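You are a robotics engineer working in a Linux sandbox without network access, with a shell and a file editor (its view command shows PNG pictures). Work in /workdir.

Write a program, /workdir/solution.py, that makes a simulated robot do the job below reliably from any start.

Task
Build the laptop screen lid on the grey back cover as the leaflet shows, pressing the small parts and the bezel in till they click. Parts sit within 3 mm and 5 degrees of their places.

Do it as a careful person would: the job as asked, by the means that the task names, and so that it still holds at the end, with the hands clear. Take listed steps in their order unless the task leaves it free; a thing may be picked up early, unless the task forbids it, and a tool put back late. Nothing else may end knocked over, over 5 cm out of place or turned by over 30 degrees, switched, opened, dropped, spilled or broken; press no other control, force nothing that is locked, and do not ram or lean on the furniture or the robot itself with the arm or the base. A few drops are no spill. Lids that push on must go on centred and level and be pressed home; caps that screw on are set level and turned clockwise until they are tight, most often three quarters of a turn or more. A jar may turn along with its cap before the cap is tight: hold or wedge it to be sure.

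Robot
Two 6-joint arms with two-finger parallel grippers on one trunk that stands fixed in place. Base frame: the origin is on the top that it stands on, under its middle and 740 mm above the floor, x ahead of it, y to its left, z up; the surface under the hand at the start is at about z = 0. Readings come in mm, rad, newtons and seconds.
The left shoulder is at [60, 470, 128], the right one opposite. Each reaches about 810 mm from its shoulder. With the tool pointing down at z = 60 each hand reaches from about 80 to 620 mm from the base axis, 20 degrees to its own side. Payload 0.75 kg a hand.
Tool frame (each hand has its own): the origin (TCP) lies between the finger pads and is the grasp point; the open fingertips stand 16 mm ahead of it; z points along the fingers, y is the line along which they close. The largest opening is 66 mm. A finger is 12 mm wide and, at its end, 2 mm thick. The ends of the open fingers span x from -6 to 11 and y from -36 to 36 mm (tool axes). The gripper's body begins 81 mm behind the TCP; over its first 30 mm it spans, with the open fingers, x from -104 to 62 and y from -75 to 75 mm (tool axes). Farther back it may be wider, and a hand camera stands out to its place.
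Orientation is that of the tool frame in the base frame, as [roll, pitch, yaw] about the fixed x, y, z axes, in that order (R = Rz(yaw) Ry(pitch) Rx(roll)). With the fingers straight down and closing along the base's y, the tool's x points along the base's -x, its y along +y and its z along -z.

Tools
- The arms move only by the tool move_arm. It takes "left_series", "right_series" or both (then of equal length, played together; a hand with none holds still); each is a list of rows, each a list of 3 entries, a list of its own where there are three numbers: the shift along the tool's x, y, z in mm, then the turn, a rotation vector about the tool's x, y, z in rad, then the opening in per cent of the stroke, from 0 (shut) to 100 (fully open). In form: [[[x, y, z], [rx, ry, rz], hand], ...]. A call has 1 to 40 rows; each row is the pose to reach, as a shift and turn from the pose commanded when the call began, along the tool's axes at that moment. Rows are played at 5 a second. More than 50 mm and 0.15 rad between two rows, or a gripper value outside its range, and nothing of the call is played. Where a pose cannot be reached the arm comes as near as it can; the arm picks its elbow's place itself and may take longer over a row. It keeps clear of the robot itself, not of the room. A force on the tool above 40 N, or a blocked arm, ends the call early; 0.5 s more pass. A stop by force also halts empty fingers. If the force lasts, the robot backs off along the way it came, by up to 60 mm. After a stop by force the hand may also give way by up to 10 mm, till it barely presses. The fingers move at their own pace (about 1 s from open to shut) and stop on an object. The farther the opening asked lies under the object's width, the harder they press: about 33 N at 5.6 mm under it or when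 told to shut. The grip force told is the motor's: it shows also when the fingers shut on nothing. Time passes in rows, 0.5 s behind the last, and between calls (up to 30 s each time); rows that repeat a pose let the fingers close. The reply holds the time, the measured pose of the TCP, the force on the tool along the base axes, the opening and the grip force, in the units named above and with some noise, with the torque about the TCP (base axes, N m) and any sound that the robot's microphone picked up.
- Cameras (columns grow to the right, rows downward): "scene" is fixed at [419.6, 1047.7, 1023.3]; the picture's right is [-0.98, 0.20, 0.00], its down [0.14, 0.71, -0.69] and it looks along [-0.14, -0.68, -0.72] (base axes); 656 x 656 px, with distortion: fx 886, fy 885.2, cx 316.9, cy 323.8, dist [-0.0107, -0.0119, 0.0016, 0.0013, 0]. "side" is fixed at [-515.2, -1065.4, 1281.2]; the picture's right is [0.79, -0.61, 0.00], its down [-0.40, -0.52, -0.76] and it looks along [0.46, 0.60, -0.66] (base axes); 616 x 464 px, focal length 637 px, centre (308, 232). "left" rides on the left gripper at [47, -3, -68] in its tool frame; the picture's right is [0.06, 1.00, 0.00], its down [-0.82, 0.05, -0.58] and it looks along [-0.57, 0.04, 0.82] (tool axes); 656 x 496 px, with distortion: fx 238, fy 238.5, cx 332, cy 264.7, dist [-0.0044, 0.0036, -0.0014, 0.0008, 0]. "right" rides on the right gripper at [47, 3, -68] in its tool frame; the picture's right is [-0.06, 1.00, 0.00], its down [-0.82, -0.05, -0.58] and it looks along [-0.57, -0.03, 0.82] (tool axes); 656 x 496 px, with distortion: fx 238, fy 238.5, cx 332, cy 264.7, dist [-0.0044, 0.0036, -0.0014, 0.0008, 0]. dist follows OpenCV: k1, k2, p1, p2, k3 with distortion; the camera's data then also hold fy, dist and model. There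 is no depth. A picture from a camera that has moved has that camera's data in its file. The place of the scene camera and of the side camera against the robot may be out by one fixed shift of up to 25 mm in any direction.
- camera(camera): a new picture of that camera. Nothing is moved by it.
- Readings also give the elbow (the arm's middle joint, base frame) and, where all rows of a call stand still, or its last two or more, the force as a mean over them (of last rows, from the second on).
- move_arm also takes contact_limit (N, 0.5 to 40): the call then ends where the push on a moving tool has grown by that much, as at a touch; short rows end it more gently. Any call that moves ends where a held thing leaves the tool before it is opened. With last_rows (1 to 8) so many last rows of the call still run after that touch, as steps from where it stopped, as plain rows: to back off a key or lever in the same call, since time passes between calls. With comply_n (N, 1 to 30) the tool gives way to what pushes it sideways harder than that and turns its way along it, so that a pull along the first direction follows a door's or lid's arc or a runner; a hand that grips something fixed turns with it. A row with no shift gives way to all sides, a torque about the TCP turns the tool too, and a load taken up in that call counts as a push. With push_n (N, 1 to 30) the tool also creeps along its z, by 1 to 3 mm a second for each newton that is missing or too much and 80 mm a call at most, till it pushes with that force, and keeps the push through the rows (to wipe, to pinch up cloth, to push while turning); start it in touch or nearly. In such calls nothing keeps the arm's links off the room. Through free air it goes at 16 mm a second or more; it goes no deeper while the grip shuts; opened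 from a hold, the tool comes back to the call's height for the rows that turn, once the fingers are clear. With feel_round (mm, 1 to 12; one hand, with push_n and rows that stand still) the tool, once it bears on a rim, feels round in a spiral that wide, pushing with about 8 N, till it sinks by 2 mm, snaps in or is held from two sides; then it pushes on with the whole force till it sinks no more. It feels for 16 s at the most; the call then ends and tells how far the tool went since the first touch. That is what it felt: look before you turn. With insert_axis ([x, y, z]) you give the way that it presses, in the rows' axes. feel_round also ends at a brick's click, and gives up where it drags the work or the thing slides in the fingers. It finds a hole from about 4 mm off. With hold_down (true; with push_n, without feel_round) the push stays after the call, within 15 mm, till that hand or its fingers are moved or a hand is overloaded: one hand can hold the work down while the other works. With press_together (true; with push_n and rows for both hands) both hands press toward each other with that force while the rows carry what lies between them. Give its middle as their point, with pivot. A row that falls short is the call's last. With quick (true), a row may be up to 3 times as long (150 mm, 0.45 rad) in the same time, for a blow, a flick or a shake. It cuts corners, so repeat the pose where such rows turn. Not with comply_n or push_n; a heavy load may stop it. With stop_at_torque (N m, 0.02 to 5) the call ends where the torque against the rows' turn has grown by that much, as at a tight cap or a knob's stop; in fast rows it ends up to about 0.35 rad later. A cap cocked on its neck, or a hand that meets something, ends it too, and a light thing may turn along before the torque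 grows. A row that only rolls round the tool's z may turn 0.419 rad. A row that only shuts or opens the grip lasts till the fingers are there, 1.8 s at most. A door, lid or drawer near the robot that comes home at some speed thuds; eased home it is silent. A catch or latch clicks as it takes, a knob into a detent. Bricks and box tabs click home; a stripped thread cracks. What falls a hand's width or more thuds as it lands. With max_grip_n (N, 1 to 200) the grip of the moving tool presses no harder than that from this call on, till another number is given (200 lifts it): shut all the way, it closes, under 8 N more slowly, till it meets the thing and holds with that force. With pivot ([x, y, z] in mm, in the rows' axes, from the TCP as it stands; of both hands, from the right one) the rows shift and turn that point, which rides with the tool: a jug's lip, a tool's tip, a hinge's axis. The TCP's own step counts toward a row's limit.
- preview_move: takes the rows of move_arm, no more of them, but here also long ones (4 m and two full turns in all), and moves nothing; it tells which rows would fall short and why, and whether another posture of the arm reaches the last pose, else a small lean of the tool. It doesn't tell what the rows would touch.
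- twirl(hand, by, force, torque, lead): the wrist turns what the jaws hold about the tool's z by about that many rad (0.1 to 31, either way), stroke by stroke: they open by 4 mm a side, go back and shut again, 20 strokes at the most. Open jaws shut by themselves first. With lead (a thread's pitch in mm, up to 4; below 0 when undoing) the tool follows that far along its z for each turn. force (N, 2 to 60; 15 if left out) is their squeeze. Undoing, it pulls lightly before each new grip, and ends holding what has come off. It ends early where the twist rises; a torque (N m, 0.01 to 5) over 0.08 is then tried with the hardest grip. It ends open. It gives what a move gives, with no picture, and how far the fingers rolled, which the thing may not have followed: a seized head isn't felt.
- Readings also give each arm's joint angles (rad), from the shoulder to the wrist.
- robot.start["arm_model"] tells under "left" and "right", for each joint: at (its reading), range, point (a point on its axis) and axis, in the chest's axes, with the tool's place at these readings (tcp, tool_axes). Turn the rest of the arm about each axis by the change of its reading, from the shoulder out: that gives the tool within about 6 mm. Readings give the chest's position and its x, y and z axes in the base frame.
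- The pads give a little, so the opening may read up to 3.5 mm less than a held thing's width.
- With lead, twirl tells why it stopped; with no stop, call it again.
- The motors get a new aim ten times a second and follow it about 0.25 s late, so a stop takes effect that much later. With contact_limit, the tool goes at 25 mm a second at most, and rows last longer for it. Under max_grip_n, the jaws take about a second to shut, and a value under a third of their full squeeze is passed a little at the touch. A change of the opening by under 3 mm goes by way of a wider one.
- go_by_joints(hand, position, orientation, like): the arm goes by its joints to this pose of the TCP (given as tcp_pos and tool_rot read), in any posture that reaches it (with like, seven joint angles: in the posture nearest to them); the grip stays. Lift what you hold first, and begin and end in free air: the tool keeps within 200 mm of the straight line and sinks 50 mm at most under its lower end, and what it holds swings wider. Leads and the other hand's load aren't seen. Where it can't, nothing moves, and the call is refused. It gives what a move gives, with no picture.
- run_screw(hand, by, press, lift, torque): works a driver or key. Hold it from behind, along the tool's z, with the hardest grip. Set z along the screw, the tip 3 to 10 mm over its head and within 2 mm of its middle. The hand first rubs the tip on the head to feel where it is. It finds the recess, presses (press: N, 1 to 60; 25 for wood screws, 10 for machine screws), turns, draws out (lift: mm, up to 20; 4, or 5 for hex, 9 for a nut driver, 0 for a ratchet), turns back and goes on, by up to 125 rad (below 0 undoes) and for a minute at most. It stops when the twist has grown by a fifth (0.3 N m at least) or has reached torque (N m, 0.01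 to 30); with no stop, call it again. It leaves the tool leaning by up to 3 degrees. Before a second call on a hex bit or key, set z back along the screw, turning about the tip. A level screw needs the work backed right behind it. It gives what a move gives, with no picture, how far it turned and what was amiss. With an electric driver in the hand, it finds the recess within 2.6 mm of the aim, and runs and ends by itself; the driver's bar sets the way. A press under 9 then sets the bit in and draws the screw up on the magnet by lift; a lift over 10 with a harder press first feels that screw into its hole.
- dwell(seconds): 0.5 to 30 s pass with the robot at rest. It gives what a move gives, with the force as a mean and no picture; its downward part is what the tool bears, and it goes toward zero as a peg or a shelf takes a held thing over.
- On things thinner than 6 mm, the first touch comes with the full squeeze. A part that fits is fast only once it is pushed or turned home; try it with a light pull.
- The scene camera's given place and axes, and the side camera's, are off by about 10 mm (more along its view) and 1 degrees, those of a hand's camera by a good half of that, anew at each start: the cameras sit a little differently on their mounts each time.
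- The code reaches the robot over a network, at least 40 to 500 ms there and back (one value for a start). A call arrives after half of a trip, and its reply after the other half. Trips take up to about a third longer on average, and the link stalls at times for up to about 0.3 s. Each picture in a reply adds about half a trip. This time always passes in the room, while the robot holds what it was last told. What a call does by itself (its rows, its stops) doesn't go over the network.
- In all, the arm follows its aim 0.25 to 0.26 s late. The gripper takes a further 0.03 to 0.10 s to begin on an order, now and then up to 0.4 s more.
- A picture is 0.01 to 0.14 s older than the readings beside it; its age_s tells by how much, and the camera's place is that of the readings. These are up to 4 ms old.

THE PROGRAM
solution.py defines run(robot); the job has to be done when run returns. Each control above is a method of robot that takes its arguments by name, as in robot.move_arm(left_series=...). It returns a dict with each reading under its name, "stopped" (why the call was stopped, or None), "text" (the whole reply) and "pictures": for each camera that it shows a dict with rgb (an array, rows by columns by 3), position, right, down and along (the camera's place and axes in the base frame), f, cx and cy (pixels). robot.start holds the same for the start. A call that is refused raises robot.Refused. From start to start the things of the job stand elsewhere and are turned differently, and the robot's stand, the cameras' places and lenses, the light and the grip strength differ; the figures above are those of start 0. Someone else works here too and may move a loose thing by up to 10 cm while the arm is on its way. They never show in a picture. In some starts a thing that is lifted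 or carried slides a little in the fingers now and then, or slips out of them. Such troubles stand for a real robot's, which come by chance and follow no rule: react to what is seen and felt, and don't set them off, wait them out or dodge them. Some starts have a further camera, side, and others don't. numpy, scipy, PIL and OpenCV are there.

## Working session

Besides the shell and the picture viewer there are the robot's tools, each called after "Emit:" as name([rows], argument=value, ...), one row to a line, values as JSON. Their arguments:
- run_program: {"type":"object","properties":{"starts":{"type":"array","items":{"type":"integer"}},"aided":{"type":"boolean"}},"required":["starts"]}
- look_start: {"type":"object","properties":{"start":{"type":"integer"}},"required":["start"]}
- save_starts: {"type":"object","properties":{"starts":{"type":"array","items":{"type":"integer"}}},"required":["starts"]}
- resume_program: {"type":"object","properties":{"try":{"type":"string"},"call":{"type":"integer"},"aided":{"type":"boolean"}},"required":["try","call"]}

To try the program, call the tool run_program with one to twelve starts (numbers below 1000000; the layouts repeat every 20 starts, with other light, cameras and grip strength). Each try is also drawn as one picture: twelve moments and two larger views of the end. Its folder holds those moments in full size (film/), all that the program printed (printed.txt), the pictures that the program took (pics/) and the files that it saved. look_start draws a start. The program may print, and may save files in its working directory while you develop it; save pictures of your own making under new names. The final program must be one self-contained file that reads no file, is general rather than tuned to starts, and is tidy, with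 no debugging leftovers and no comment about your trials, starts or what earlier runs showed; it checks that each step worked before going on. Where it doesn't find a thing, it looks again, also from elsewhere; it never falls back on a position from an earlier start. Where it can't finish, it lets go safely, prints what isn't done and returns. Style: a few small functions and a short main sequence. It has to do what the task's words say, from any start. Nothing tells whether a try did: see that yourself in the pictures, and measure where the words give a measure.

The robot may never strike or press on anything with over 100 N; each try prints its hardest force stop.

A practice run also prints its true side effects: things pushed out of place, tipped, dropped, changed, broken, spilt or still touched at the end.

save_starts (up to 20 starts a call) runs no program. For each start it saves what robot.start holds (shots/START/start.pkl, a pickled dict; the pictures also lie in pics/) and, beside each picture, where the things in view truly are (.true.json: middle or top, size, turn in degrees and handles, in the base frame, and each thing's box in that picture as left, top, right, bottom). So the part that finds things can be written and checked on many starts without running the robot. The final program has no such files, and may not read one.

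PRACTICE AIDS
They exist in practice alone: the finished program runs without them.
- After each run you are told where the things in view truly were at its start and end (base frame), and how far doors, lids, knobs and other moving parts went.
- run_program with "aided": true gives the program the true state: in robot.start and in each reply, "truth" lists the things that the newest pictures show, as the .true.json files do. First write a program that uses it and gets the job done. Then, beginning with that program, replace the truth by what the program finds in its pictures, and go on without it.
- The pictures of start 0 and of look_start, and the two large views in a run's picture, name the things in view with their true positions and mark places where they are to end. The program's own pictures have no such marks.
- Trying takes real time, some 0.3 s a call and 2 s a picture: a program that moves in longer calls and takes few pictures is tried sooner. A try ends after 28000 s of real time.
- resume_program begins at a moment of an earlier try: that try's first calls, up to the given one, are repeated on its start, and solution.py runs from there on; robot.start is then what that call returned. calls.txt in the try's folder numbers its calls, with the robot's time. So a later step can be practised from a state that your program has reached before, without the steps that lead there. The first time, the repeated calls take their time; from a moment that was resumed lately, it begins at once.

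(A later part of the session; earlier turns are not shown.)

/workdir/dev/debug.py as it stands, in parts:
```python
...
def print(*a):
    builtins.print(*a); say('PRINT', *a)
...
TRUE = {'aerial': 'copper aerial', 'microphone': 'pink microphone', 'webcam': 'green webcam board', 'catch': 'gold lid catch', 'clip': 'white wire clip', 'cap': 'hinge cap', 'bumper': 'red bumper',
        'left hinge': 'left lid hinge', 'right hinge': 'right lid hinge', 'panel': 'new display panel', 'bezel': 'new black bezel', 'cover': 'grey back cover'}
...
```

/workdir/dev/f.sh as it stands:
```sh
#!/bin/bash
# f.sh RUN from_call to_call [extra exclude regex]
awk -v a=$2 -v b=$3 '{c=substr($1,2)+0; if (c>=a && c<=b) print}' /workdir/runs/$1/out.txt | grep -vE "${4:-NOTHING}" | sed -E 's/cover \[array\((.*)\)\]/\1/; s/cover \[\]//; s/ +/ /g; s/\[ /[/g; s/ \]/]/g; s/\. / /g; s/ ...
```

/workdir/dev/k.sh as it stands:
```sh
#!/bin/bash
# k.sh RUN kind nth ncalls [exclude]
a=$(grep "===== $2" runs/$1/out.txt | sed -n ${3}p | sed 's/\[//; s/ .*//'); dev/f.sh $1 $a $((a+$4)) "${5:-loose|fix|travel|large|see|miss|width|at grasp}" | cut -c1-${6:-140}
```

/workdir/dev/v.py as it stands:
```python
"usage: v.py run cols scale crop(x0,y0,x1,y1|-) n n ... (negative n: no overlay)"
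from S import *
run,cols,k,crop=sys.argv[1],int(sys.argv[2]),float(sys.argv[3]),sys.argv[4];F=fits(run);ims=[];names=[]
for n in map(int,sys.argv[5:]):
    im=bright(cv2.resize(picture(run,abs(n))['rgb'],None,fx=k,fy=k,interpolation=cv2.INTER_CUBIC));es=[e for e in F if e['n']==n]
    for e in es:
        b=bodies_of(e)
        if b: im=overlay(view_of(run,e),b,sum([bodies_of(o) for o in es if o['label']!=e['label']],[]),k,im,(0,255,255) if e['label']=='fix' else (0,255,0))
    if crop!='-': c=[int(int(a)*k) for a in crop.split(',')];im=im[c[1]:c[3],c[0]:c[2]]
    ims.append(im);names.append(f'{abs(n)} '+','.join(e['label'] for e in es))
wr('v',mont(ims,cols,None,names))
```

```bash
cd /workdir && grep -l feel_round dev/* 2>/dev/null; cat > dev/touchstat.py <<'E'
import glob,re,sys,numpy as np,collections
np.set_printoptions(suppress=True,precision=1,linewidth=200)
def arrs(l): return [np.array([float(x) for x in re.findall(r'-?[\d.]+',a)]) for a in re.findall(r'\[([^\[\]]*)\]',l.split('s]',1)[1])]
R=[]
for f in sorted(sum([glob.glob(f'/workdir/runs/{b}_start*/out.txt') for b in sys.argv[1].split(',')],[])):
    cur=None;true=None;grasp=None
    for l in open(f):
        n=int(l[1:].split()[0]) if l[0]=='[' else 0
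        if '== move' in l: grasp=arrs(l)[0];cur=None;sn=[];side=l.split(' grasp')[0].split()[-2]
        if ' TRUE ' in l:
            true=arrs(l); tilt=int(re.search(r'tilt (\d+)',l)[1])
            if cur is not None and 'sits' in cur and 'after' not in cur: cur['after']=true[0][:3];cur['tilt']=tilt
        if 'heard' in l and grasp is not None: sn+=re.findall('snap|pop',l)
        if ' TOUCH ' in l:
            kind=re.search(r'TOUCH ([a-z ]*) \[',l)[1]
            cur=dict(run=f.split('/')[-2],n=n,kind=kind,touch=arrs(l)[0],err=true[2] if true else None,grasp=grasp,snap0=list(sn),side=side,last=arrs(l)[0]);R.append(cur)
        elif '] press ' in l and cur is not None and not l.split('press ')[1].startswith('0 '): cur['last']=arrs(l)[0]
        if ' SITS ' in l and cur is not None: cur['sits']=arrs(l)[0];cur['snap1']=list(sn)
        if '] poke ' in l and cur is not None: cur.setdefault('pokes',[]).append(arrs(l)[1][2]);cur['snap2']=list(sn)
if __name__=='__main__':
  for kind in sys.argv[2:]:
    L=[r for r in R if kind in r['kind']]
    E=np.array([r['err'] for r in L]);print(kind,len(L),'err mean',E.mean(0),'sd',E.std(0))
    for r in sorted(L,key=lambda r:r['last'][2]):
        print(r['run'].replace('_start',':'),r['n'],r['side'][0],r['grasp'][4:].astype(int),'T',r['touch'][:3],'z',r['last'][2],'e',r['err'],''.join(s[0] for s in r['snap0']),'/',''.join(s[0] for s in r.get('snap1',[])),r.get('after','-'),r.get('tilt',''),r.get('pokes',[])[:2])
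E
python3 dev/touchstat.py 018,019 cap | sed -E 's/ +/ /g; s/\[ /[/g; s/\. / /g; s/\.\]/]/g'
```

```text
cap 51 err mean [-0.6 -0.1 -0.4] sd [0.6 0.6 1.3]
019:63 502 l [30 180] T [-0.9 1.2 -0.6] z -3.9 e [-1.2 0.8 -3.3] / sp [-110 112 12] 0 [np.float64(0.1), np.float64(-0.4)]
018:2 457 r [0 0] T [-0.5 -1.3 0.4] z -2.5 e [-0.3 -0.1 -2.9] / s [-110 -113 12] 0 []
018:2 476 r [10 0] T [-0.6 0.1 0.2] z -2.3 e [-0.2 0.5 -2.2] / s [-111 111 12] 0 []
018:16 727 l [0 180] T [-0.4 0.8 1.2] z -1.9 e [-0.8 0.8 -2.6] / s [-110 113 12] 0 []
019:75 530 r [0 0] T [-0.4 -0.7 -0.4] z -1.8 e [0.3 -0.4 -1.4] / s [-111 -112 12] 0 []
019:69 402 r [0 0] T [-0.6 -0.3 -0.4] z -1.7 e [0.3 0.6 -1.5] / s [-110 -113 12] 0 []
018:6 469 r [0 0] T [-0.4 -0.7 -0.4] z -1.6 e [-0.6 -0.6 -1.8] / s [-110 -112 12] 0 []
019:72 530 r [0 0] T [-0.7 -0.8 -0.5] z -1.5 e [-0.7 0.3 -1.7] / s [-110 -113 12] 0 []
019:76 466 r [0 0] T [-0.8 -0.8 0.1] z -1.4 e [-1.1 -0.5 -1.5] / s [-110 -112 12] 0 []
018:8 444 r [0 0] T [-0.9 -0.5 -0.2] z -1.3 e [-0.7 -0.7 -1.3] / s [-110 -112 12] 0 []
019:72 509 l [0 0] T [-0.3 0.5 0.4] z -1.2 e [-0.3 0.8 -1.2] / s [-111 112 12] 0 []
018:16 751 r [0 0] T [-0.5 -0.9 -0.3] z -1.1 e [-0.4 -0.5 -1.1] / s [-111 -112 12] 0 []
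018:1 467 r [0 0] T [-0.8 -1 0.8] z -1.0 e [-0.7 0.1 -0.7] / s [-110 -113 12] 0 []
018:5 434 l [0 0] T [-0 0.5 0.8] z -1.0 e [-0.6 0.2 -0.9] / s [-110 112 12] 0 []
019:73 478 l [0 0] T [-0.5 0.2 -0.8] z -0.8 e [-0.9 -0.3 -0.5] s / s [-110 113 12] 0 []
019:79 483 l [0 0] T [-0.2 0.6 -0.8] z -0.8 e [0.1 -0 -1.2] s / s [-111 113 12] 0 []
018:4 591 r [0 0] T [-0.5 -0.3 0.1] z -0.7 e [-1.6 -0.1 -0.7] / s [-110 -112 12] 0 []
018:5 465 r [0 0] T [-1 -0.7 -0.7] z -0.7 e [-0.8 -0.8 -0.6] s / s [-111 -112 12] 0 []
019:63 580 r [0 0] T [-0.7 -0 -0.7] z -0.7 e [-1.1 1 -0 ] s / s [-110 -113 12] 0 []
019:69 425 l [0 0] T [0.1 0.4 0.5] z -0.7 e [-0.1 0.5 -1.2] / s [-110 112 12] 0 []
018:17 506 r [0 0] T [-1 -0.9 -0.6] z -0.6 e [-0.8 -1 -0.4] s / s [-110 -112 12] 0 []
018:18 463 l [0 0] T [-0.8 0.6 -0.6] z -0.6 e [-0.5 0.3 -0.3] s / s [-110 113 12] 0 []
019:68 393 r [0 0] T [-0.5 -0.8 0.5] z -0.6 e [-0.3 0.5 0.2] / s [-110 -113 12] 0 []
018:1 494 l [-10 180] T [0.2 0.3 1.3] z -0.5 e [0.8 0.5 -0.1] / s [-111 111 12] 0 []
019:67 517 l [0 0] T [-0.6 0.4 1.1] z -0.5 e [-0.9 -0 -0.4] / s [-110 112 12] 0 []
018:0 443 l [0 0] T [-0.5 -0 0.4] z -0.4 e [-0.9 0 -0.2] / s [-110 112 12] 0 []
019:70 464 r [0 0] T [-0.4 -0.8 0.8] z -0.4 e [-0.4 -0.9 -0.3] / s [-110 -112 12] 0 []
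018:14 476 r [0 0] T [-0.7 0.1 0.6] z -0.3 e [-1.2 0 0.1] / s [-110 113 12] 0 []
018:14 511 r [20 180] T [-0.1 -0.4 0.7] z -0.3 e [-0.4 1 0.2] / s [-110 -113 12] 0 []
018:18 484 r [0 0] T [-0.9 -0.9 -0.3] z -0.3 e [-0.5 -0.1 -0.4] s / s [-110 -112 12] 0 []
018:2 448 r [0 0] T [-0.7 -1.2 -0.3] z -0.3 e [-0.6 -1 -2.3] / - []
018:4 550 l [10 0] T [-0.8 0.5 -0.3] z -0.3 e [-1 -0.4 0.2] s / s [-110 113 12] 0 []
019:68 415 l [0 180] T [-0.2 0.2 1.3] z -0.3 e [0.4 0.4 0.1] / s [-111 111 12] 0 []
018:6 501 l [0 180] T [-0.2 0.1 1 ] z -0.2 e [-0.9 -0.4 0.5] / s [-110 113 12] 0 []
018:4 579 r [0 0] T [-1.7 -0.6 -0.1] z -0.1 e [-1.3 -0.8 -0.2] / - []
018:17 448 l [0 0] T [-0.9 0.7 0 ] z 0.0 e [-0.5 -0.4 0.3] s / s [-110 113 12] 0 []
019:73 500 r [0 0] T [-0.7 -1.3 0.1] z 0.1 e [-1.4 -0.6 0.3] / s [-110 -113 12] 0 []
019:64 451 l [0 0] T [-0.7 0.5 1.6] z 0.5 e [-0.8 -0.7 1.3] / s [-110 113 12] 0 []
019:64 483 r [0 0] T [-0.7 -0.2 1.4] z 0.6 e [-1 -0.3 0.8] / s [-110 -112 12] 0 []
019:70 441 l [0 0] T [-1.6 0.6 0.7] z 0.7 e [-0.9 -0.5 0.9] s / s [-111 113 12] 0 []
019:75 490 r [0 0] T [-1 -0.3 1.7] z 0.7 e [-1.1 -0.8 1.2] / s [-110 113 12] 0 []
018:14 500 r [20 180] T [0.1 -1.5 0.8] z 0.8 e [0.2 -0.1 -1 ] / - []
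018:0 465 r [0 0] T [-1.4 -1 0.9] z 0.9 e [-1.2 -0.4 0.2] / - []
019:79 506 r [0 0] T [-0.5 -0.1 1 ] z 1.0 e [-0.6 -0.6 0.8] s / s [-110 -112 12] 0 []
018:0 476 r [0 0] T [0.6 0.7 6.1] z 1.1 e [-1.1 -0.1 0.8] / s [-110 -113 12] 0 []
019:67 547 r [0 0] T [-0.8 0.2 2.2] z 2.2 e [-1 0 1.9] s / s [-110 -112 12] 0 []
019:76 430 l [0 180] T [0.3 0.7 3.5] z 2.8 e [-1.2 -0.3 -2.9] / [-110 112 13] 0 [np.float64(0.5), np.float64(-0.6)]
018:8 468 l [0 180] T [1.1 -0.4 5.4] z 5.4 e [-0.7 -0.1 -0.1] / [-110 112 13] 0 [np.float64(1.3), np.float64(0.3)]
019:75 480 r [0 0] T [0.2 1.3 6.7] z 6.7 e [-0.6 -0.3 0.7] / - []
019:63 448 l [0 0] T [-0.3 -0.8 7.9] z 7.9 e [-2.3 -1.1 2.5] / [-108 110 17] 6 [np.float64(7.3), np.float64(7.5)]
019:63 555 r [30 180] T [0.7 2.6 9 ] z 9.0 e [1.1 0.9 3.4] ps / ps [-110 113 12] 15 []
```

```bash
cd /workdir && sed -i "s/r.get('pokes',\[\])\[:2\])/np.array(r.get('pokes',[])[:2]))/" dev/touchstat.py; python3 dev/touchstat.py 018,019 bumper | sed -E 's/ +/ /g; s/\[ /[/g; s/\. / /g; s/\.\]/]/g'; for k in aerial micro webcam catch clip hinge; do python3 dev/touchstat.py 018,019 $k | sed -E 's/ +/ /g; s/\[ /[/g; s/\. / /g; s/\.\]/]/g' > /tmp/o; head -1 /tmp/o; tail -4 /tmp/o; done
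```

```text
bumper 52 err mean [-0.3 -0 -0.1] sd [0.6 0.9 1.4]
019:63 600 l [10 -90] T [-1 0.7 -0.2] z -1.3 e [0.4 -0.4 -1.5] / sp [89 127 16] 0 [1.3 -0.1]
018:5 492 l [-10 90] T [-0.1 -0.7 1.2] z -0.6 e [0.5 -0.3 -1.1] / sp [91 125 16] 0 [1.1]
019:72 559 l [0 90] T [-0.2 0.4 -0 ] z -0.5 e [-0.3 0.5 -1.5] / sp [90 126 16] 0 [1.7 0.6]
019:63 631 r [0 90] T [-0.7 -0.6 1.7] z -0.2 e [-0.7 0.4 -2.1] / [91 -125 16] 0 [1.4 0.3]
018:14 558 l [10 90] T [0.2 -0.7 2.5] z -0.1 e [0.1 0.4 -0.3] / [91 125 15] 0 [2.2 1.6]
018:6 554 r [0 -90] T [0.6 0.1 2.3] z -0.1 e [0 -0.3 -0.9] / [90 -126 15] 0 [0.7]
019:70 489 r [0 90] T [0.1 0 -0.1] z -0.1 e [-0.1 -0.3 -0.5] s / s [90 -126 15] 0 []
018:14 534 r [10 90] T [-0.7 -0.2 0.9] z 0.0 e [-0.6 -0.2 -0.9] / s [90 -126 15] 0 []
018:17 566 r [-10 -90] T [0.1 -0.2 1.4] z -0.0 e [-0.2 -2.1 -1.7] / [90 -126 16] 0 [1.1 -0.1]
018:4 622 r [0 90] T [-0.8 -0.4 0.8] z -0.0 e [-0.6 0.4 -1.1] / sp [90 -126 16] 0 [1.3]
019:67 566 r [0 90] T [-0 0.6 0.3] z -0.0 e [-1.3 -0.2 -0.9] / sps [91 -125 15] 0 []
018:1 549 l [0 -90] T [-0.2 -0.2 0.2] z 0.2 e [0.3 -0.2 -0.6] s / s [89 127 15] 0 []
019:79 577 l [0 90] T [0.1 1 1 ] z 0.2 e [0.1 0.6 -1.2] / sps [90 126 15] 0 []
019:64 532 l [0 90] T [0.3 0.3 1.6] z 0.3 e [0 0.2 -0.7] / [90 126 16] 0 [1.1]
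018:17 527 l [0 90] T [0.1 0.5 0.8] z 0.4 e [0.4 0.4 -0.9] / [91 126 16] 0 [1.6]
018:5 523 r [0 90] T [-0.3 0.1 0.6] z 0.4 e [0.1 1 -0.4] / [91 -126 16] 0 [1.7]
018:6 523 l [0 90] T [0.5 -0.3 2.8] z 0.4 e [-1.3 0.7 -1.4] / [91 126 16] 0 [1.3]
019:73 526 l [30 180] T [-0.6 0.1 0.9] z 0.4 e [1 -0.5 -0.5] / sp [89 127 16] 0 [1.3]
018:8 512 r [0 90] T [0.4 0.5 3.3] z 0.6 e [-1 0.6 -0.2] / s [91 -126 15] 0 []
018:8 534 l [0 90] T [0.4 0 1.9] z 0.8 e [-0.2 -0.8 0.1] / s [90 126 15] 0 []
018:0 531 r [10 90] T [-0.3 -0.4 0.9] z 0.9 e [0.1 0.4 -0.2] s / sp [90 -127 16] 0 [2.1 1.1]
019:68 437 r [0 90] T [0.6 0.6 1.6] z 0.9 e [-0.6 -0.3 0.3] / [91 -125 15] 0 [1.8]
018:18 537 r [0 90] T [-0 -0.3 1.5] z 1.0 e [-0.5 -0.9 -0.4] / [91 -125 16] 0 [1.6]
019:69 452 l [0 90] T [-0 0.2 1.8] z 1.0 e [-0.2 0.3 0.5] / [91 125 15] 0 [1.7]
019:75 552 r [0 90] T [-0.5 0.1 1.1] z 1.0 e [-0.1 0.5 -0 ] / [91 -126 16] 0 [2.1]
019:64 503 r [0 90] T [-0.1 0.1 2.9] z 1.1 e [-1.1 -0.3 -0.1] / [91 -126 16] 0 [1.3]
019:72 590 r [0 -90] T [-0.3 -0.5 1.2] z 1.1 e [-0.5 0.8 -0.1] / [91 -126 16] 0 [1.7]
019:75 581 l [20 90] T [-0.4 0.4 1.6] z 1.1 e [-0.3 0 -0.4] / [90 126 16] 0 [2.3]
018:0 499 l [20 -90] T [-0.4 -0.5 1.6] z 1.2 e [-1 0.4 -0.5] / [90 125 16] 0 [0.3]
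018:1 517 r [0 90] T [-0.5 0.5 1.3] z 1.2 e [-0.7 -0.5 -0.2] / [91 -125 15] 0 [0.7]
018:16 808 l [30 90] T [0.2 0.3 1.4] z 1.2 e [0.2 -0.3 -1.1] / [90 -126 16] 0 [1.3]
018:2 498 r [0 -90] T [-0.4 -0.1 1.2] z 1.2 e [-0.2 -0.6 0.7] s / s [91 -126 15] 0 []
019:76 526 r [30 -90] T [-0 0.1 1.7] z 1.2 e [-1.2 -0.8 -0.9] / [91 -125 16] 0 [1]
019:68 559 l [0 90] T [0.4 -0.7 1.7] z 1.4 e [-0.6 0 2.2] / [91 125 16] 0 [1.9]
019:73 552 r [0 90] T [-0.1 -0.5 1.4] z 1.4 e [-1.3 -1.1 0.9] s / s [91 -125 15] 0 []
019:69 516 r [20 90] T [-0.8 -0.3 1.9] z 1.5 e [-0.4 -0 1 ] / [90 -127 16] 0 [1.2]
018:4 650 l [0 90] T [-0.1 -0.1 1.9] z 1.7 e [-0 0.9 -1.6] / [91 123 18] 90 [4.5 4.4]
019:70 511 l [-10 90] T [0.1 -0.3 1.7] z 1.7 e [-0.4 -1 1.5] s / s [90 126 15] 0 []
018:17 557 r [-10 -90] T [0.2 1.2 1.9] z 1.9 e [-0.5 -2 -2.6] / - []
019:76 491 l [0 90] T [0 -0.8 2.2] z 1.9 e [-0.1 0.4 -1.3] / [90 125 16] 10 [3.5 0.8]
019:79 549 r [20 180] T [0.3 0.2 1.9] z 1.9 e [-0.5 -1.1 1.3] s / s [90 -125 15] 0 []
018:2 527 r [38 90] T [0.2 0.4 2.5] z 2.1 e [-0.2 -0.3 -1.3] / [90 127 16] 0 [2.8 1.6]
019:67 592 r [38 -90] T [-0.4 -0.1 2.7] z 2.4 e [0.1 -1.4 1.4] / [90 127 16] 0 [1.3]
019:68 466 l [0 90] T [0.7 -0.6 2.5] z 2.4 e [0.9 0.1 -1.9] / [91 124 18] 1 [4.9 4.7]
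018:16 774 l [38 -90] T [-0.6 -0.3 2.6] z 2.5 e [-0.5 -0.1 -1 ] / [90 126 16] 0 [1.2]
019:68 516 l [0 -90] T [-0.1 -0 3.3] z 3.1 e [-0.4 2.6 3.5] / [91 122 14] 18 [3.8 3.5]
018:18 505 l [0 90] T [0.7 -0.7 3.4] z 3.3 e [0 0 -0.7] / [90 127 16] 0 [1.2]
018:4 713 l [0 90] T [0.2 -0.6 4.2] z 3.7 e [0.4 0.5 4.4] / [90 125 15] 90 [3.1 3 ]
019:68 506 l [0 -90] T [0.2 -1.6 4.2] z 4.2 e [-0.8 3.3 3.5] / - []
018:4 754 l [0 0] T [0.3 0.1 4.8] z 4.3 e [-2.4 0.8 2.3] / [91 125 14] 33 [2.2 1.5]
018:8 504 r [0 90] T [1.8 1.2 4.6] z 4.6 e [-0.8 -0 0 ] / - []
019:79 539 r [20 180] T [-0.2 1.7 5 ] z 5.0 e [0.3 -1 1.5] / - []
aerial 46 err mean [-0 -0.2 -0.4] sd [0.3 0.9 1 ]
018:2 160 r [0 -90] T [0.1 -0.2 1.9] z 1.8 e [-0.6 0.3 0.7] / [91 -85 10] 0 [2.1]
019:76 148 l [10 90] T [0.3 -0.8 1.8] z 1.8 e [-0.2 -1.4 1.7] s / s [92 85 9] 0 []
018:1 172 r [0 -90] T [-0.4 1.7 1.9] z 1.9 e [0.1 2 2.2] s / s [92 -85 9] 0 []
018:1 164 r [0 -90] T [0.9 1.2 2.8] z 2.8 e [-0 1.6 1.6] / - []
micro 23 err mean [0 -0.3 -0.1] sd [0.5 0.6 0.7]
019:76 205 r [30 90] T [0.3 0.6 2.2] z 1.8 e [0.2 0.1 0.9] / [92 46 10] 0 [2.3]
019:79 221 r [38 90] T [-0.1 0.7 1.9] z 1.8 e [0.2 -0.6 -0.1] / [92 47 10] 0 [3]
018:1 222 r [30 90] T [0.8 0.4 2 ] z 2.0 e [0.2 0.7 -0.1] / [92 46 10] 0 [1.4]
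018:18 211 l [10 90] T [0.3 -1.2 2.4] z 2.4 e [0.2 -1 1.3] / - []
webcam 23 err mean [0.1 -1.1 0.8] sd [0.3 0.8 0.9]
019:70 243 l [10 90] T [0.7 -0.1 2.3] z 1.6 e [0.5 -1.6 1.8] / s [91 1 9] 0 []
019:72 241 l [20 -90] T [0.1 -0.6 2 ] z 1.9 e [0 -2 0.2] / [92 1 10] 0 [2.3]
019:68 218 r [20 -90] T [-0.5 0.4 2.2] z 2.1 e [-0.2 0.2 1 ] / [91 0 10] 0 [3.1 2.1]
019:67 246 l [30 90] T [1 -0.7 4.2] z 4.2 e [-0.3 -0.2 3.9] s / s [92 0 9] 0 []
catch 22 err mean [-0.2 -0.1 0.1] sd [0.4 0.7 0.8]
018:6 258 r [10 90] T [0.4 -0.2 1.5] z 1.4 e [-0.5 -0.7 0.3] / [91 -45 10] 0 [1.5]
018:0 266 r [20 90] T [0.1 -0.1 1.4] z 1.5 e [0.2 0.3 -0.3] / [91 -46 10] 0 [3 1.9]
019:72 273 r [20 -90] T [0.6 0.5 1.7] z 1.6 e [-0.4 -0.9 0.2] / [92 -45 10] 0 [2.2]
019:79 291 r [20 90] T [0.1 0.9 1.7] z 1.6 e [0 -1 0.5] / [91 -45 10] 0 [2.8 1.7]
clip 46 err mean [-0.3 -0.2 0 ] sd [0.4 0.9 0.9]
018:14 324 r [0 90] T [-0.2 -1.7 1 ] z 1.0 e [-0.8 -1.2 0.6] / - []
019:69 265 r [0 90] T [0.1 -0.4 2.6] z 1.1 e [-0.5 -0.4 1.1] / s [-88 -55 9] 0 []
019:76 294 r [0 -90] T [-0.4 -0.6 1.2] z 1.2 e [-0.7 -0.5 1.3] s / s [-89 -55 9] 0 []
018:18 347 l [0 90] T [-0.4 1.2 1.9] z 1.9 e [-0.5 2.1 2.1] s / s [-89 54 9] 0 []
hinge 45 err mean [0.2 -0.2 1.6] sd [0.4 0.5 1.4]
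018:6 100 l [0 180] T [-0.9 0.6 0.6] z 0.6 e [0.1 0.4 2.5] s / s [-90 112 9] 0 []
018:0 100 l [0 180] T [-1.1 0.9 0.7] z 0.7 e [0.5 -0.2 0.1] s / s [-90 112 9] 0 []
019:72 114 r [0 180] T [0.2 -0.9 0.8] z 0.8 e [1 -1.9 4.9] s / s [-90.1 -111.6 9 ] 0 []
019:63 123 r [0 180] T [0.2 -1.4 1.2] z 1.2 e [0.8 -0.7 1.1] s / s [-90.1 -112.6 9 ] 0 []
```

```bash
cd /workdir && for r in 019_start79 019_start76; do for n in $(grep -E "PRINT.*(not in the fingers|out of reach)" runs/$r/out.txt | sed 's/\[//; s/ .*//'); do echo "--- $r $n"; dev/f.sh $r $((n-12)) $((n+9)) "loose|large" | cut -c1-170; done; done; grep -E "== move|width" runs/018_start4/out.txt | sed -E 's/.*== move ([a-z ]*) [0-9].*/\1/; s/.*width/ /' | tr '\n' ' '
```

```text
--- 019_start79 322
[310] fix right 310 0.45/102 [0.4 0.2 -0.2 -0.1 0.2 -0.4]
[310] see bezel 310 0.83/342 [1.3 0.5 -0.1 -0.1 0.1 -0] [13.2 -390 12.1 0.6 -0.2 59.8]
[310] see clip 310 0.85/38 [0 0 0 -0 0 0.1] [38.9 -218.4 0 -0 0 1.6]
[310] == move clip right 0.0 grasp [0 0 3.6 0 0 90] from [410.8 -170.7 0 -0 0 0.7] to [286.1 -5.2 9 0 0 -0.9]
[310] travel right [410.8 -170.7 43.6 0 0 90.7] [39]
[312] fix right 312 0.70/529 [1.2 -0.5 -0.1 0 -0.2 -0]
[312] see bezel 312 0.64/103 [0.2 0.1 -0.6 -0.1 -0 0] [13.4 -389.9 11.5 0.6 -0.2 59.8]
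[312] see clip 312 0.81/28 [-0 0 0 0 0 0.6] [39.9 -218.9 0.1 -0 -0 179.8]
[319] fix right 319 0.35/38 [-1.8 0.6 0.4 -0.1 0.3 -0.4]
[319] see clip 319 0.13/6 [-0.3 0.4 0 -0 0 -1.3] [39.9 -218.9 0.1 -0 -0 179.8]
[321] at grasp [0.3 0.9 0.4 -0.3 -0 -0.1] bias [0.4 2.1 4.9 0.6 -2.1 1.3]
[322] width 0.0
[322] PRINT the clip is not in the fingers as it should be
[323] travel right [413.6 -175.6 154.1 0.1 0.2 40.4] [45]
[325] fix right 325 0.70/703 [0.3 -0.3 0.6 0 -0.3 0]
[325] see bezel 325 0.75/335 [0.3 -0.8 1.1 -0.2 -0.1 -0] [13.7 -390.7 12.6 0.3 -0.1 59.7]
[325] == move clip right 0.2 grasp [-0 0.5 4.3 0 10 -90] from [400.6 -202 0 -0 0 77.5] to [286.1 -5.2 9 0 0 179.1]
[325] travel right [400.1 -201.9 44.3 -0 10 -12.5] [24]
[327] fix right 327 0.52/197 [1.1 0 0.1 -0.2 -0.4 -0.1]
[327] see bezel 327 0.67/71 [-0.6 0.8 -0.5 0.1 -0 0.1] [13.1 -389.9 12.1 0.4 -0.2 59.8]
[327] see clip 327 0.79/27 [-0 0 -0 -0 -0 -0.1] [27.9 -249.1 -0.1 -0 0 78.5]
[329] fix right 329 0.50/94 [0.6 -0.5 0.5 -0.1 0.1 -0.4]
[329] see clip 329 0.87/49 [-0.5 0.2 -0 -0 -0 -0.3] [27.4 -248.9 -0.1 -0.1 0 78.2]
--- 019_start79 359
[347] fix right 347 0.73/865 [-0.3 0.4 -0.4 0.1 0.1 0]
[347] see clip 347 0.84/38 [-0.7 0.4 -0.2 1.7 0.3 -0.3] [-88.6 -55 9.7 0 0 180]
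[347] SITS clip 0.78 [0 0 0.7 0 0 0]
[347] TRUE clip [-89 -55 9 0 0 0] tilt 0 [9.0, 16.0] est-true [0.4 0 0.7] [-1., 0]
[347] ===== clip
[347] == move clip right 1.1 grasp [-0 -1 5 0 20 90] from [214.4 -108.3 -0.1 0 -0 97.8] to [287.9 104.8 9 0 0 179.1]
[347] travel right [215.5 -108.2 44.9 -0 20 -172.2] [28]
[349] fix right 349 0.59/297 [0.3 -1.4 -1.6 0.7 0.4 0.1]
[349] see bezel 349 0.87/66 [0.8 0 0.5 0.1 -0.1 -0.1] [13.9 -389.9 12.6 0.4 -0.3 59.8]
[349] see clip 349 0.95/43 [0 0 0 0 0 0.2] [-157.5 -157.8 0 0 -0 99.7]
[349] == move clip right 1.1 grasp [-0 1 5 0 20 -90] from [215.5 -106.8 0 0 -0 98.7] to [287.9 104.8 9 0 0 -0.9]
[349] travel right [214.5 -107 45 0 20 8.7] [37]
[351] fix right 351 0.68/325 [-0.2 -0.4 -0.5 0.2 0 -0]
[351] see bezel 351 0.80/31 [-1.4 0.7 -1.3 0.2 0.1 -0] [12.6 -389.2 11.3 0.6 -0.4 59.7]
[351] see clip 351 0.95/34 [-0 0 0 0 -0 0.2] [-157.9 -158.5 0 -0 0 99.3]
[354] fix right 354 0.54/151 [0.7 -0.3 -1 0.2 -0.1 0.1]
[354] see clip 354 0.09/4 [2.1 0.7 0 0 0 -0.5] [-157.9 -158.5 0 -0 0 99.3]
[358] at grasp [-0.5 -0.3 0.4 -0.3 -0 0.1] bias [0.4 1.2 2.4 1.3 0.1 0.8]
[359] width 0.0
[359] PRINT the clip is not in the fingers as it should be
[360] travel right [220.4 -110.4 154.5 -0.1 0.2 66.8] [47]
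[362] fix right 362 0.74/813 [-0.4 0.2 0.2 -0 -0.1 0]
[362] see panel 362 0.79/273 [1.3 3.6 -1.9 -0.3 0.4 -0.2] [-36.4 575.8 -0.9 -0.1 -0.1 59.9]
[362] see bezel 362 0.87/204 [0.9 -1.1 0.7 0 -0.3 -0.1] [13.5 -390.2 12 0.3 -0.5 59.6]
[362] == move clip right 1.1 grasp [-0 -1 5 0 20 90] from [139 -100 -0.1 0 -0 98.6] to [287.9 104.8 9 0 0 179.1]
[362] travel right [140.1 -99.9 44.9 -0 20 -171.4] [39]
[364] see clip 364 0.94/43 [0 0 0 -0 0 0.9] [-234 -151.9 0 0 -0 103]
[367] see clip 367 0.88/54 [-0.2 0.4 0 -0 0 0.5] [-234.2 -151.5 0.1 0 -0 103.5]
--- 019_start76 507
[497] fix left 497 0.77/333 [-0.3 0.2 0.1 0 0.2 0]
[497] see bumper 497 0.88/29 [0.3 -0.4 -0.1 -1 -0.7 1.7] [90 126 14.7 0 0 0]
[497] SITS bumper 0.83 [0 0 0.7 0 0 0]
[497] TRUE bumper [90 125 16 0 0 -178] tilt 10 [16.0, 26.0] est-true [-0 1 -1.3] [1., 0]
[497] travel left [405.8 173.8 40 0 0 90] [23]
[499] fix left 499 0.80/301 [0.9 0.1 1 -0.3 -0.1 -0]
[501] poke [90 126 22] 0 [1 -0.4 3.5 -0.6 -0.8 -0.2] [-3.8, 3.1, 5.8]
[502] TEXT heard: snap
[502] poke [90 126 22] 3 [0.8 -0.1 0.8 -0.3 -0.6 -0.1] [-0.9, 0.6, 3.3]
[504] TRUE bumper [90 127 15 0 0 -179] tilt 0 [15.0, 22.0] est-true [-0 -1 -0.3] 
[504] ===== bumper
[504] == move bumper left 3.9 grasp [-0 2 7.1 0 38 -90] from [53 37.9 -0.2 -0 0 109] to [405.7 -78.2 14 0 0 180]
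[504] travel left [51.1 37.3 46.9 -0 38 19] [11 8 10 7 20]
[506] see bumper 506 0.82/28 [-0 0 0 0 -0 -1.1] [-262.7 -4.7 0.1 -0 -0 106.7]
[507] TEXT left hand out of reach, approached as far as the arm can: row 1 (row 1: the arm would meet the robot's body; short by 3.0 mm and 0.0 rad)
[507] PRINT the left arm was stopped: out of reach
[508] == move bumper right 3.2 grasp [-0 1.6 6.6 0 30 -90] from [53.1 43.2 0.1 -0 -0 106.7] to [405.7 -78.2 14 0 0 -0]
[508] travel left [275 470 200 0 0 67.3] [9 7 12 10 19]
[509] travel right [51.6 42.7 46.7 0 30 16.7] [12 10 -17 -19 21]
[511] fix right 511 0.24/6 [-0.7 0 -0.1 -0 0.1 0]
[511] see bumper 511 0.89/21 [0 -0 0 -0 -0 -1.1] [-262 -3.3 0.1 0 -0 106.2]
[514] see bumper 514 0.78/26 [-0.1 -0.2 0 -0 0 -0.5] [-262.2 -3.5 0.1 0 -0 105.7]
[516] at grasp [0.1 0.2 -0.2 -0.1 -0.1 0.1] bias [0.5 0.1 -0.1 1.8 0.9 0.2]
panel left   1.1 left hinge left   24.8 right hinge right   24.8 aerial right aerial right   7.8 aerial left   7.8 microphone right   7.8 webcam left   7.8 catch right   7.8 clip right   10.8 bezel right   31.6 bezel right   31.6 clip right   11.1 panel left   1.1 bezel right   31.6 cap left   29.2 cap right   29.2 bumper left bumper right   5.7 bumper left   6.2 bumper left   0.0 bumper left   0.0 bumper left bumper left bumper left   6.2 bumper left   14.9 
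```

```bash
cd /workdir && for f in runs/01[4-9]_start*/out.txt; do awk -v r=$(basename $(dirname $f)) '/== move/{k=$5" "$6} /PRINT.*(left the tool|is not where|not in the fingers)/{printf "%s %s: %s; ", r, k, ($0 ~ /left the tool/ ? "SLIP" : $0 ~ /where/ ? "moved" : "empty")} /SLID/{printf "%s %s: SLID; ", r, k}' $f; done | sed 's/_start/:/g; s/ left:/:/g; s/ right:/:/g' | fold -w 200; echo; ls -d runs/01[4-9]_start* | wc -l
python3 - <<'E'
import glob,re,collections
S=collections.defaultdict(list)
for f in glob.glob('/workdir/runs/01[89]_start*/out.txt'):
    last=None
    for l in open(f):
        m=re.search(r' see ([a-z ]+) (\d+) ([\d.]+)/',l)
        if m: last=m
        m=re.search(r'\] width ([\d.]+)',l)
        if m and last: S[last[1]].append((float(last[3]),float(m[1])))
for k,v in S.items(): print(k,len(v),sorted(v)[:7])
E
```

```text
014:8 aerial: moved; 014:8 bezel: moved; 015:10 catch: empty; 015:10 catch: empty; 015:10 catch: empty; 015:10 catch: empty; 015:10 catch: empty; 015:3 panel: SLIP; 015:3 left hinge: SLIP; 015:3 panel
: SLIP; 015:8 catch: moved; 017:0 bezel: SLIP; 017:0 bezel: SLIP; 017:0 bezel: SLIP; 017:0 cap: empty; 017:0 cap: empty; 017:0 cap: moved; 017:0 cap: empty; 017:0 cap: empty; 017:0 cap: moved; 017:0 c
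ap: moved; 017:1 bezel: SLIP; 017:1 bumper: empty; 017:1 bumper: moved; 017:1 bumper: moved; 017:1 bumper: moved; 017:1 bumper: moved; 017:1 bumper: moved; 017:1 bumper: moved; 017:1 bumper: moved; 01
7:10 bezel: empty; 017:15 panel: SLIP; 017:15 right hinge: empty; 017:2 right hinge: SLIP; 017:2 aerial: empty; 017:2 aerial: moved; 017:4 clip: empty; 017:4 clip: empty; 017:4 clip: moved; 017:4 clip
: moved; 017:9 right hinge: moved; 018:15 bezel: SLIP; 018:4 bumper: moved; 018:4 bumper: empty; 018:4 bumper: empty; 018:6 aerial: moved; 018:8 panel: moved; 019:63 webcam: moved; 019:69 left hinge: 
SLID; 019:70 bezel: SLIP; 019:72 clip: moved; 019:73 aerial: moved; 019:76 clip: moved; 019:79 catch: SLID; 019:79 clip: empty; 019:79 clip: empty; 
58
panel 42 [(0.57, 1.1), (0.62, 1.1), (0.65, 1.0), (0.71, 1.2), (0.72, 1.0), (0.74, 1.1), (0.77, 1.1)]
left hinge 23 [(0.63, 25.1), (0.67, 24.8), (0.68, 25.0), (0.69, 24.8), (0.69, 24.8), (0.69, 25.1), (0.7, 24.8)]
right hinge 22 [(0.58, 25.0), (0.65, 24.8), (0.68, 24.8), (0.68, 25.0), (0.7, 25.0), (0.7, 25.1), (0.71, 24.8)]
aerial 44 [(0.47, 7.9), (0.48, 7.8), (0.54, 7.9), (0.54, 8.0), (0.55, 7.9), (0.55, 8.0), (0.55, 8.1)]
bezel 42 [(0.51, 31.7), (0.54, 31.4), (0.59, 31.6), (0.61, 31.5), (0.65, 31.5), (0.69, 31.7), (0.7, 31.5)]
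microphone 22 [(0.71, 8.1), (0.76, 7.8), (0.77, 8.0), (0.8, 7.8), (0.82, 7.8), (0.82, 7.8), (0.83, 8.0)]
webcam 22 [(0.5, 8.0), (0.52, 8.0), (0.54, 8.1), (0.58, 7.9), (0.58, 8.0), (0.59, 7.8), (0.59, 8.0)]
catch 22 [(0.56, 8.0), (0.6, 7.8), (0.64, 7.8), (0.68, 7.8), (0.7, 7.7), (0.7, 7.8), (0.71, 7.8)]
clip 46 [(0.09, 0.0), (0.13, 0.0), (0.51, 11.1), (0.62, 11.0), (0.65, 11.2), (0.69, 11.3), (0.7, 10.9)]
cap 47 [(0.61, 29.2), (0.61, 29.4), (0.62, 28.9), (0.69, 29.2), (0.72, 29.1), (0.72, 29.2), (0.73, 29.4)]
bumper 50 [(0.46, 5.8), (0.62, 0.0), (0.64, 6.2), (0.65, 6.2), (0.67, 14.9), (0.68, 5.8), (0.69, 0.0)]
```

```bash
cd /workdir && dev/k.sh 018_start4 bumper 1 56 "travel|large|at grasp|fix|poke|press|miss|see (panel|bezel)" 190; echo; dev/k.sh 017_start1 bumper 1 60 "travel|large|fix|poke|press|miss|see (panel|bezel)|loose" 150 | grep -B12 -A6 -m1 "not in the fingers"
```

```text
[597] see cap 597 0.67/34 [-0.8 -0.3 -1.1 -0.1 -0.5 0.2] [-110.2 -112 12.7 0 0 0]
[597] SITS cap [0.64] [0 0 0.7 0 0 0]
[597] TRUE cap [-110 -112 12 0 0 0] tilt 0 [12.0, 20.0] est-true [-0.2 0 0.7] [1., 0]
[597] ===== bumper
[597] == move bumper left 0.2 grasp [-0 -0.5 5.3 0 10 90] from [511.3 220 -0.1 -0 -0 112.1] to [421.9 114 14 0 0 -2.5]
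[600] loose [600] bumper 175,236 3.3~1; bumper 7,-248 3.2~1; bumper 137,323 3.2~1; long bar 101,-364 2.0; long bar -69,-391 1.9; long bar -18,499 1.2; short bar -71,345 1.8; short bar 101,34
[600] see bumper 600 0.05/2 [3 1.1 0 0 0 0.3] [174.7 235.8 -0.1 -0 -0 114.6]
[600] PRINT the bumper is not where it was seen
[600] == move bumper right 0.0 grasp [0 0 4.6 0 0 90] from [322.2 -256 -0 -0 -0 24.4] to [411 -137.8 14 0 0 -2.5]
[603] loose [603] bumper 6,-248 3.2~1; bumper 137,323 3.2~1; long bar 101,-364 2.0; long bar -69,-391 1.9; long bar -18,499 1.2; short bar -71,345 1.8; short bar 101,346 1.7
[603] see bumper 603 0.89/25 [-0 -0 -0 0 0 1.2] [6.4 -247.9 -0.1 0 -0 30.1]
[606] see bumper 606 0.81/30 [-0.1 -0.7 -0 0 0 0.4] [6.3 -248.6 -0.1 0 -0 30.5]
[607] width 5.7
[609] see bumper 609 0.74/9 [-0.2 0.5 -0 -0 -0 0] [6.5 -246.9 28 0.1 -0 30.1]
[609] TRUE bumper [7 -246 29 0 0 -150] tilt 1 [29.0, 36.0] est-true [-0.5 -0.9 -1] [1., 0]
[611] see bumper 611 0.52/6 [0 -0 0 -0 -0 0] [88.6 -126.4 40.6 0.5 0.1 0.2]
[611] TRUE bumper [90 -126 41 0 0 180] tilt 1 [41.0, 49.0] est-true [-1.5 -0.4 -0.4] [1., 0]
[618] TRUE bumper [92 -125 25 0 0 180] tilt 1 [25.0, 33.0] est-true [-0.1 0.7 -1] [1., 0]
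[621] TRUE bumper [91 -126 25 0 0 180] tilt 1 [25.0, 32.0] est-true [-0.6 0.4 -1.1] [1., 0]
[622] TOUCH bumper [-0.8 -0.4 0.8 -0.7 0.4 0.1]
[623] TEXT heard: snap
[624] TEXT heard: pop
[628] see bumper 628 0.89/23 [-0.2 0.2 0.2 0.3 -0.1 0.9] [90 -126 14.7 0 0 0]
[628] SITS bumper [0.87] [0 0 0.7 0 0 0]
[628] TRUE bumper [90 -126 16 0 0 180] tilt 0 [16.0, 23.0] est-true [0 0 -1.3] 
[632] TEXT heard: snap
[634] TRUE bumper [90 -126 15 0 0 180] tilt 0 [15.0, 22.0] est-true [0 0 -0.3] 
[634] ===== bumper
[634] == move bumper left 0.0 grasp [0 0 4.6 0 0 90] from [477 308.5 -0.1 -0 -0 155.4] to [421.9 114 14 0 0 -2.5]
[637] loose [637] bumper 137,322 3.2~0; long bar 101,-364 2.0; long bar -69,-391 1.9; long bar -18,499 1.2; short bar -71,345 1.8; short bar 101,346 1.7
[637] see bumper 637 0.75/28 [0 0 0 -0 0 0.3] [136.9 321.9 0 0 -0 158.5]
[640] see bumper 640 0.64/31 [-0.4 0 0 -0 0 -0.4] [136.5 321.9 0 0 -0 158.1]
[641] width 6.2
[643] see bumper 643 0.55/7 [-0.2 -0.4 -0 0 -0 0] [135.9 322.1 28.7 -0.2 -0.3 158.2]
[643] see bumper 643 0.55/7 [-0.2 -0.5 -0 0 0 0] [135.9 322 28.7 -0.2 -0.3 158.2]
[643] TRUE bumper [137 322 29 0 0 158] tilt 88 [29.0, 36.0] est-true [-1.1 0.1 -0.3] 
[645] see bumper 645 0.54/7 [-0.1 -0.3 -0 0 -0 -0.1] [89 125.9 38.3 -0.2 -0 -0.4]
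[645] TRUE bumper [89 125 40 0 0 0] tilt 89 [40.0, 47.0] est-true [0.2 1.2 -1.7] 
[649] TRUE bumper [91 124 26 0 0 0] tilt 89 [26.0, 34.0] est-true [-0 0.9 -1.6] 
[650] TOUCH bumper [-0.1 -0.1 1.9 0.6 0.4 -0.2]
```

```bash
cd /workdir && dev/f.sh 018_start4 655 712 "travel|large|poke|press|miss|see (panel|bezel)|loose" | cut -c1-130; python3 dev/v.py 018_start4 3 2.5 230,140,430,300 640 606 679 688 643 609
```

```text
[656] fix left 656 0.74/309 [-0.3 0.5 -0 -0.2 0.1 0.1]
[656] see bumper 656 0.67/20 [0.5 -1.5 0.4 0.4 -0.6 0.1] [90 126 14.7 0 0 0]
[656] SITS bumper [0.65] [0 0 0.7 0 0 0]
[656] TRUE bumper [91 123 18 0 0 0] tilt 90 [18.0, 25.0] est-true [-1 3 -3.3] 
[658] fix left 658 0.74/261 [-0.5 -0 -0.5 -0.4 0.2 -0.1]
[665] TRUE bumper [91 123 18 0 0 0] tilt 90 [18.0, 25.0] est-true [-1 3 -3.3] 
[667] fix left 667 0.73/257 [-0.3 0.1 -0.4 -0.4 0.1 0.1]
[674] TRUE bumper [92 122 18 0 0 0] tilt 90 [18.0, 25.0] est-true [-2 4 -3.3] 
[674] PRINT the bumper did not click
[674] == move bumper left 5.7 grasp [0 0 4.6 0 0 -90] from [421.9 114 14.7 0 0 -2.5] to [421.9 114 14 0 0 -2.5]
[676] fix left 676 0.52/507 [-1.4 0.8 -0.4 -0.7 -0.2 0.2]
[676] see bumper 676 0.68/26 [-0 0.1 0.3 -0.1 0 -0.5] [90.8 123.3 18.6 -0.1 0 -0.1]
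[680] fix left 680 0.52/343 [0.5 -0.8 -1.6 0.4 0.5 0]
[680] see bumper 680 0.62/31 [0.3 1.1 0.1 0.1 0.2 0.3] [91.1 124.4 18.7 0 0.3 0.2]
[682] at grasp [0.7 -0.3 -0.1 -0.3 -0.1 0.1] bias [0.4 0.4 -0 -1.3 -0.5 1.7]
[683] width 0.0
[683] PRINT the bumper is not in the fingers as it should be
[686] fix left 686 0.67/862 [1.1 0 -1.2 0 0.2 -0.2]
[686] == move bumper left 2.0 grasp [0 0 4.6 0 0 90] from [421.4 112.6 18.1 0 0 177.7] to [421.9 114 14 0 0 -2.5]
[688] fix left 688 0.51/523 [0.4 -0.2 -1.5 -0.5 0.2 -0.1]
[688] see bumper 688 0.75/29 [-0.1 0.5 0.5 -0 0.1 -0.1] [89.4 126.4 18.9 -0.1 0.1 0.5]
[691] fix left 691 0.53/361 [-0.1 -0.7 -0.6 0.1 0.2 0]
[691] see bumper 691 0.69/34 [0.1 0.8 0.3 -0.4 -0.4 0] [89.5 127.2 19.2 -0.4 -0.3 0.6]
[692] at grasp [-0.1 -0.2 -0.1 -0.5 -0.4 0.1] bias [0.4 0.1 -0.2 -1.8 -1.5 2]
[693] width 0.0
[693] PRINT the bumper is not in the fingers as it should be
[696] fix left 696 0.66/892 [1 -0.2 -1.2 0.1 0.3 -0.2]
[696] == move bumper left 2.0 grasp [0 0 4.6 0 0 90] from [421.4 112.4 18.1 -0 -0 -0.5] to [421.9 114 14 0 0 -2.5]
[698] fix left 698 0.67/304 [0.9 0.5 -1.5 -0 0.4 -0.2]
[698] see bumper 698 0.76/29 [-0 -0.1 0.2 -0.3 0.1 0.1] [90 123.9 18.4 0.3 -0.1 179.5]
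[698] == move bumper left 1.8 grasp [0 0 4.6 0 0 90] from [421.9 111.9 18.4 0.3 -0.1 177] to [421.9 114 14 0 0 -2.5]
[700] fix left 700 0.52/530 [0.2 -0.4 -1.2 -0.1 0.2 -0.1]
[700] see bumper 700 0.51/14 [-0.1 0.2 0.1 -0 0.1 0.4] [89.6 123.5 9.2 -0 0.1 -0.2]
[700] == move bumper left 13.5 grasp [0 0 4.6 0 0 90] from [421.5 111.5 9.2 -0 0.1 -2.7] to [421.9 114 14 0 0 -2.5]
[702] fix left 702 0.70/291 [0.9 0.4 -1.1 -0.1 0.1 -0.3]
[702] see bumper 702 0.73/29 [0 -0.1 0.2 -0.3 0 -0.5] [90 124 18.5 -0.3 -0 -0.7]
[705] fix left 705 0.65/186 [0 -0.4 -0.3 0.2 -0 0]
[705] see bumper 705 0.65/31 [0.1 -0.3 0.4 -0.3 0.2 -0.2] [90.1 123.7 18.9 -0.6 0.2 -0.9]
[705] at grasp [-0.6 0.2 0.1 -0.2 0.4 -0.2] bias [0.4 0.1 0.2 -2.2 -1.6 1.9]
[706] width 6.2
[708] fix left 708 0.73/284 [-0.2 0.3 -0.6 -0.1 0.2 -0]
[708] see bumper 708 0.51/7 [0 -0 0 -0 -0 0] [90.5 122.8 46.7 -1 -0 -0.7]
[708] TRUE bumper [90 123 43 0 0 0] tilt 95 [43.0, 54.0] est-true [0.5 -0.2 3.7] 
[710] fix left 710 0.72/258 [0.8 0.1 -1.4 -0.2 0.1 -0.3]
[710] see bumper 710 0.38/5 [-0 -0 0 -0 -0 -0] [90.2 125.8 37.1 -0.2 0.1 -0.2]
[710] see bumper 710 0.42/6 [0.1 -0 0 -0 -0 0] [90.2 125.8 37.2 -0.2 0.1 -0.2]
[710] TRUE bumper [89 126 33 0 0 1] tilt 95 [33.0, 44.0] est-true [1.2 -0.2 4.1] 
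[712] fix left 712 0.66/220 [-0.2 0.1 0.2 0.3 0 0]
[712] TRUE bumper [90 125 20 0 0 1] tilt 95 [20.0, 32.0] est-true [0.4 0.5 4.4] Traceback (most recent call last):
  File "/workdir/dev/v.py", line 5, in <module>
    im=bright(cv2.resize(picture(run,abs(n))['rgb'],None,fx=k,fy=k,interpolation=cv2.INTER_CUBIC));es=[e for e in F if e['n']==n]
                         ~~~~~~~^^^^^^^^^^^^
  File "/workdir/dev/S.py", line 14, in picture
    f=fs[cams.index(n)]; p=json.load(open(f[:-4]+'.json')); p['rgb']=cv2.imread(f)[:,:,::-1].copy(); return p
         ~~~~~~~~~~^^^
ValueError: 679 is not in list
```

```bash
cd /workdir && python3 dev/v.py 019_start63 1 5 150,170,450,260 455 -455
```

```text
(no output)
```

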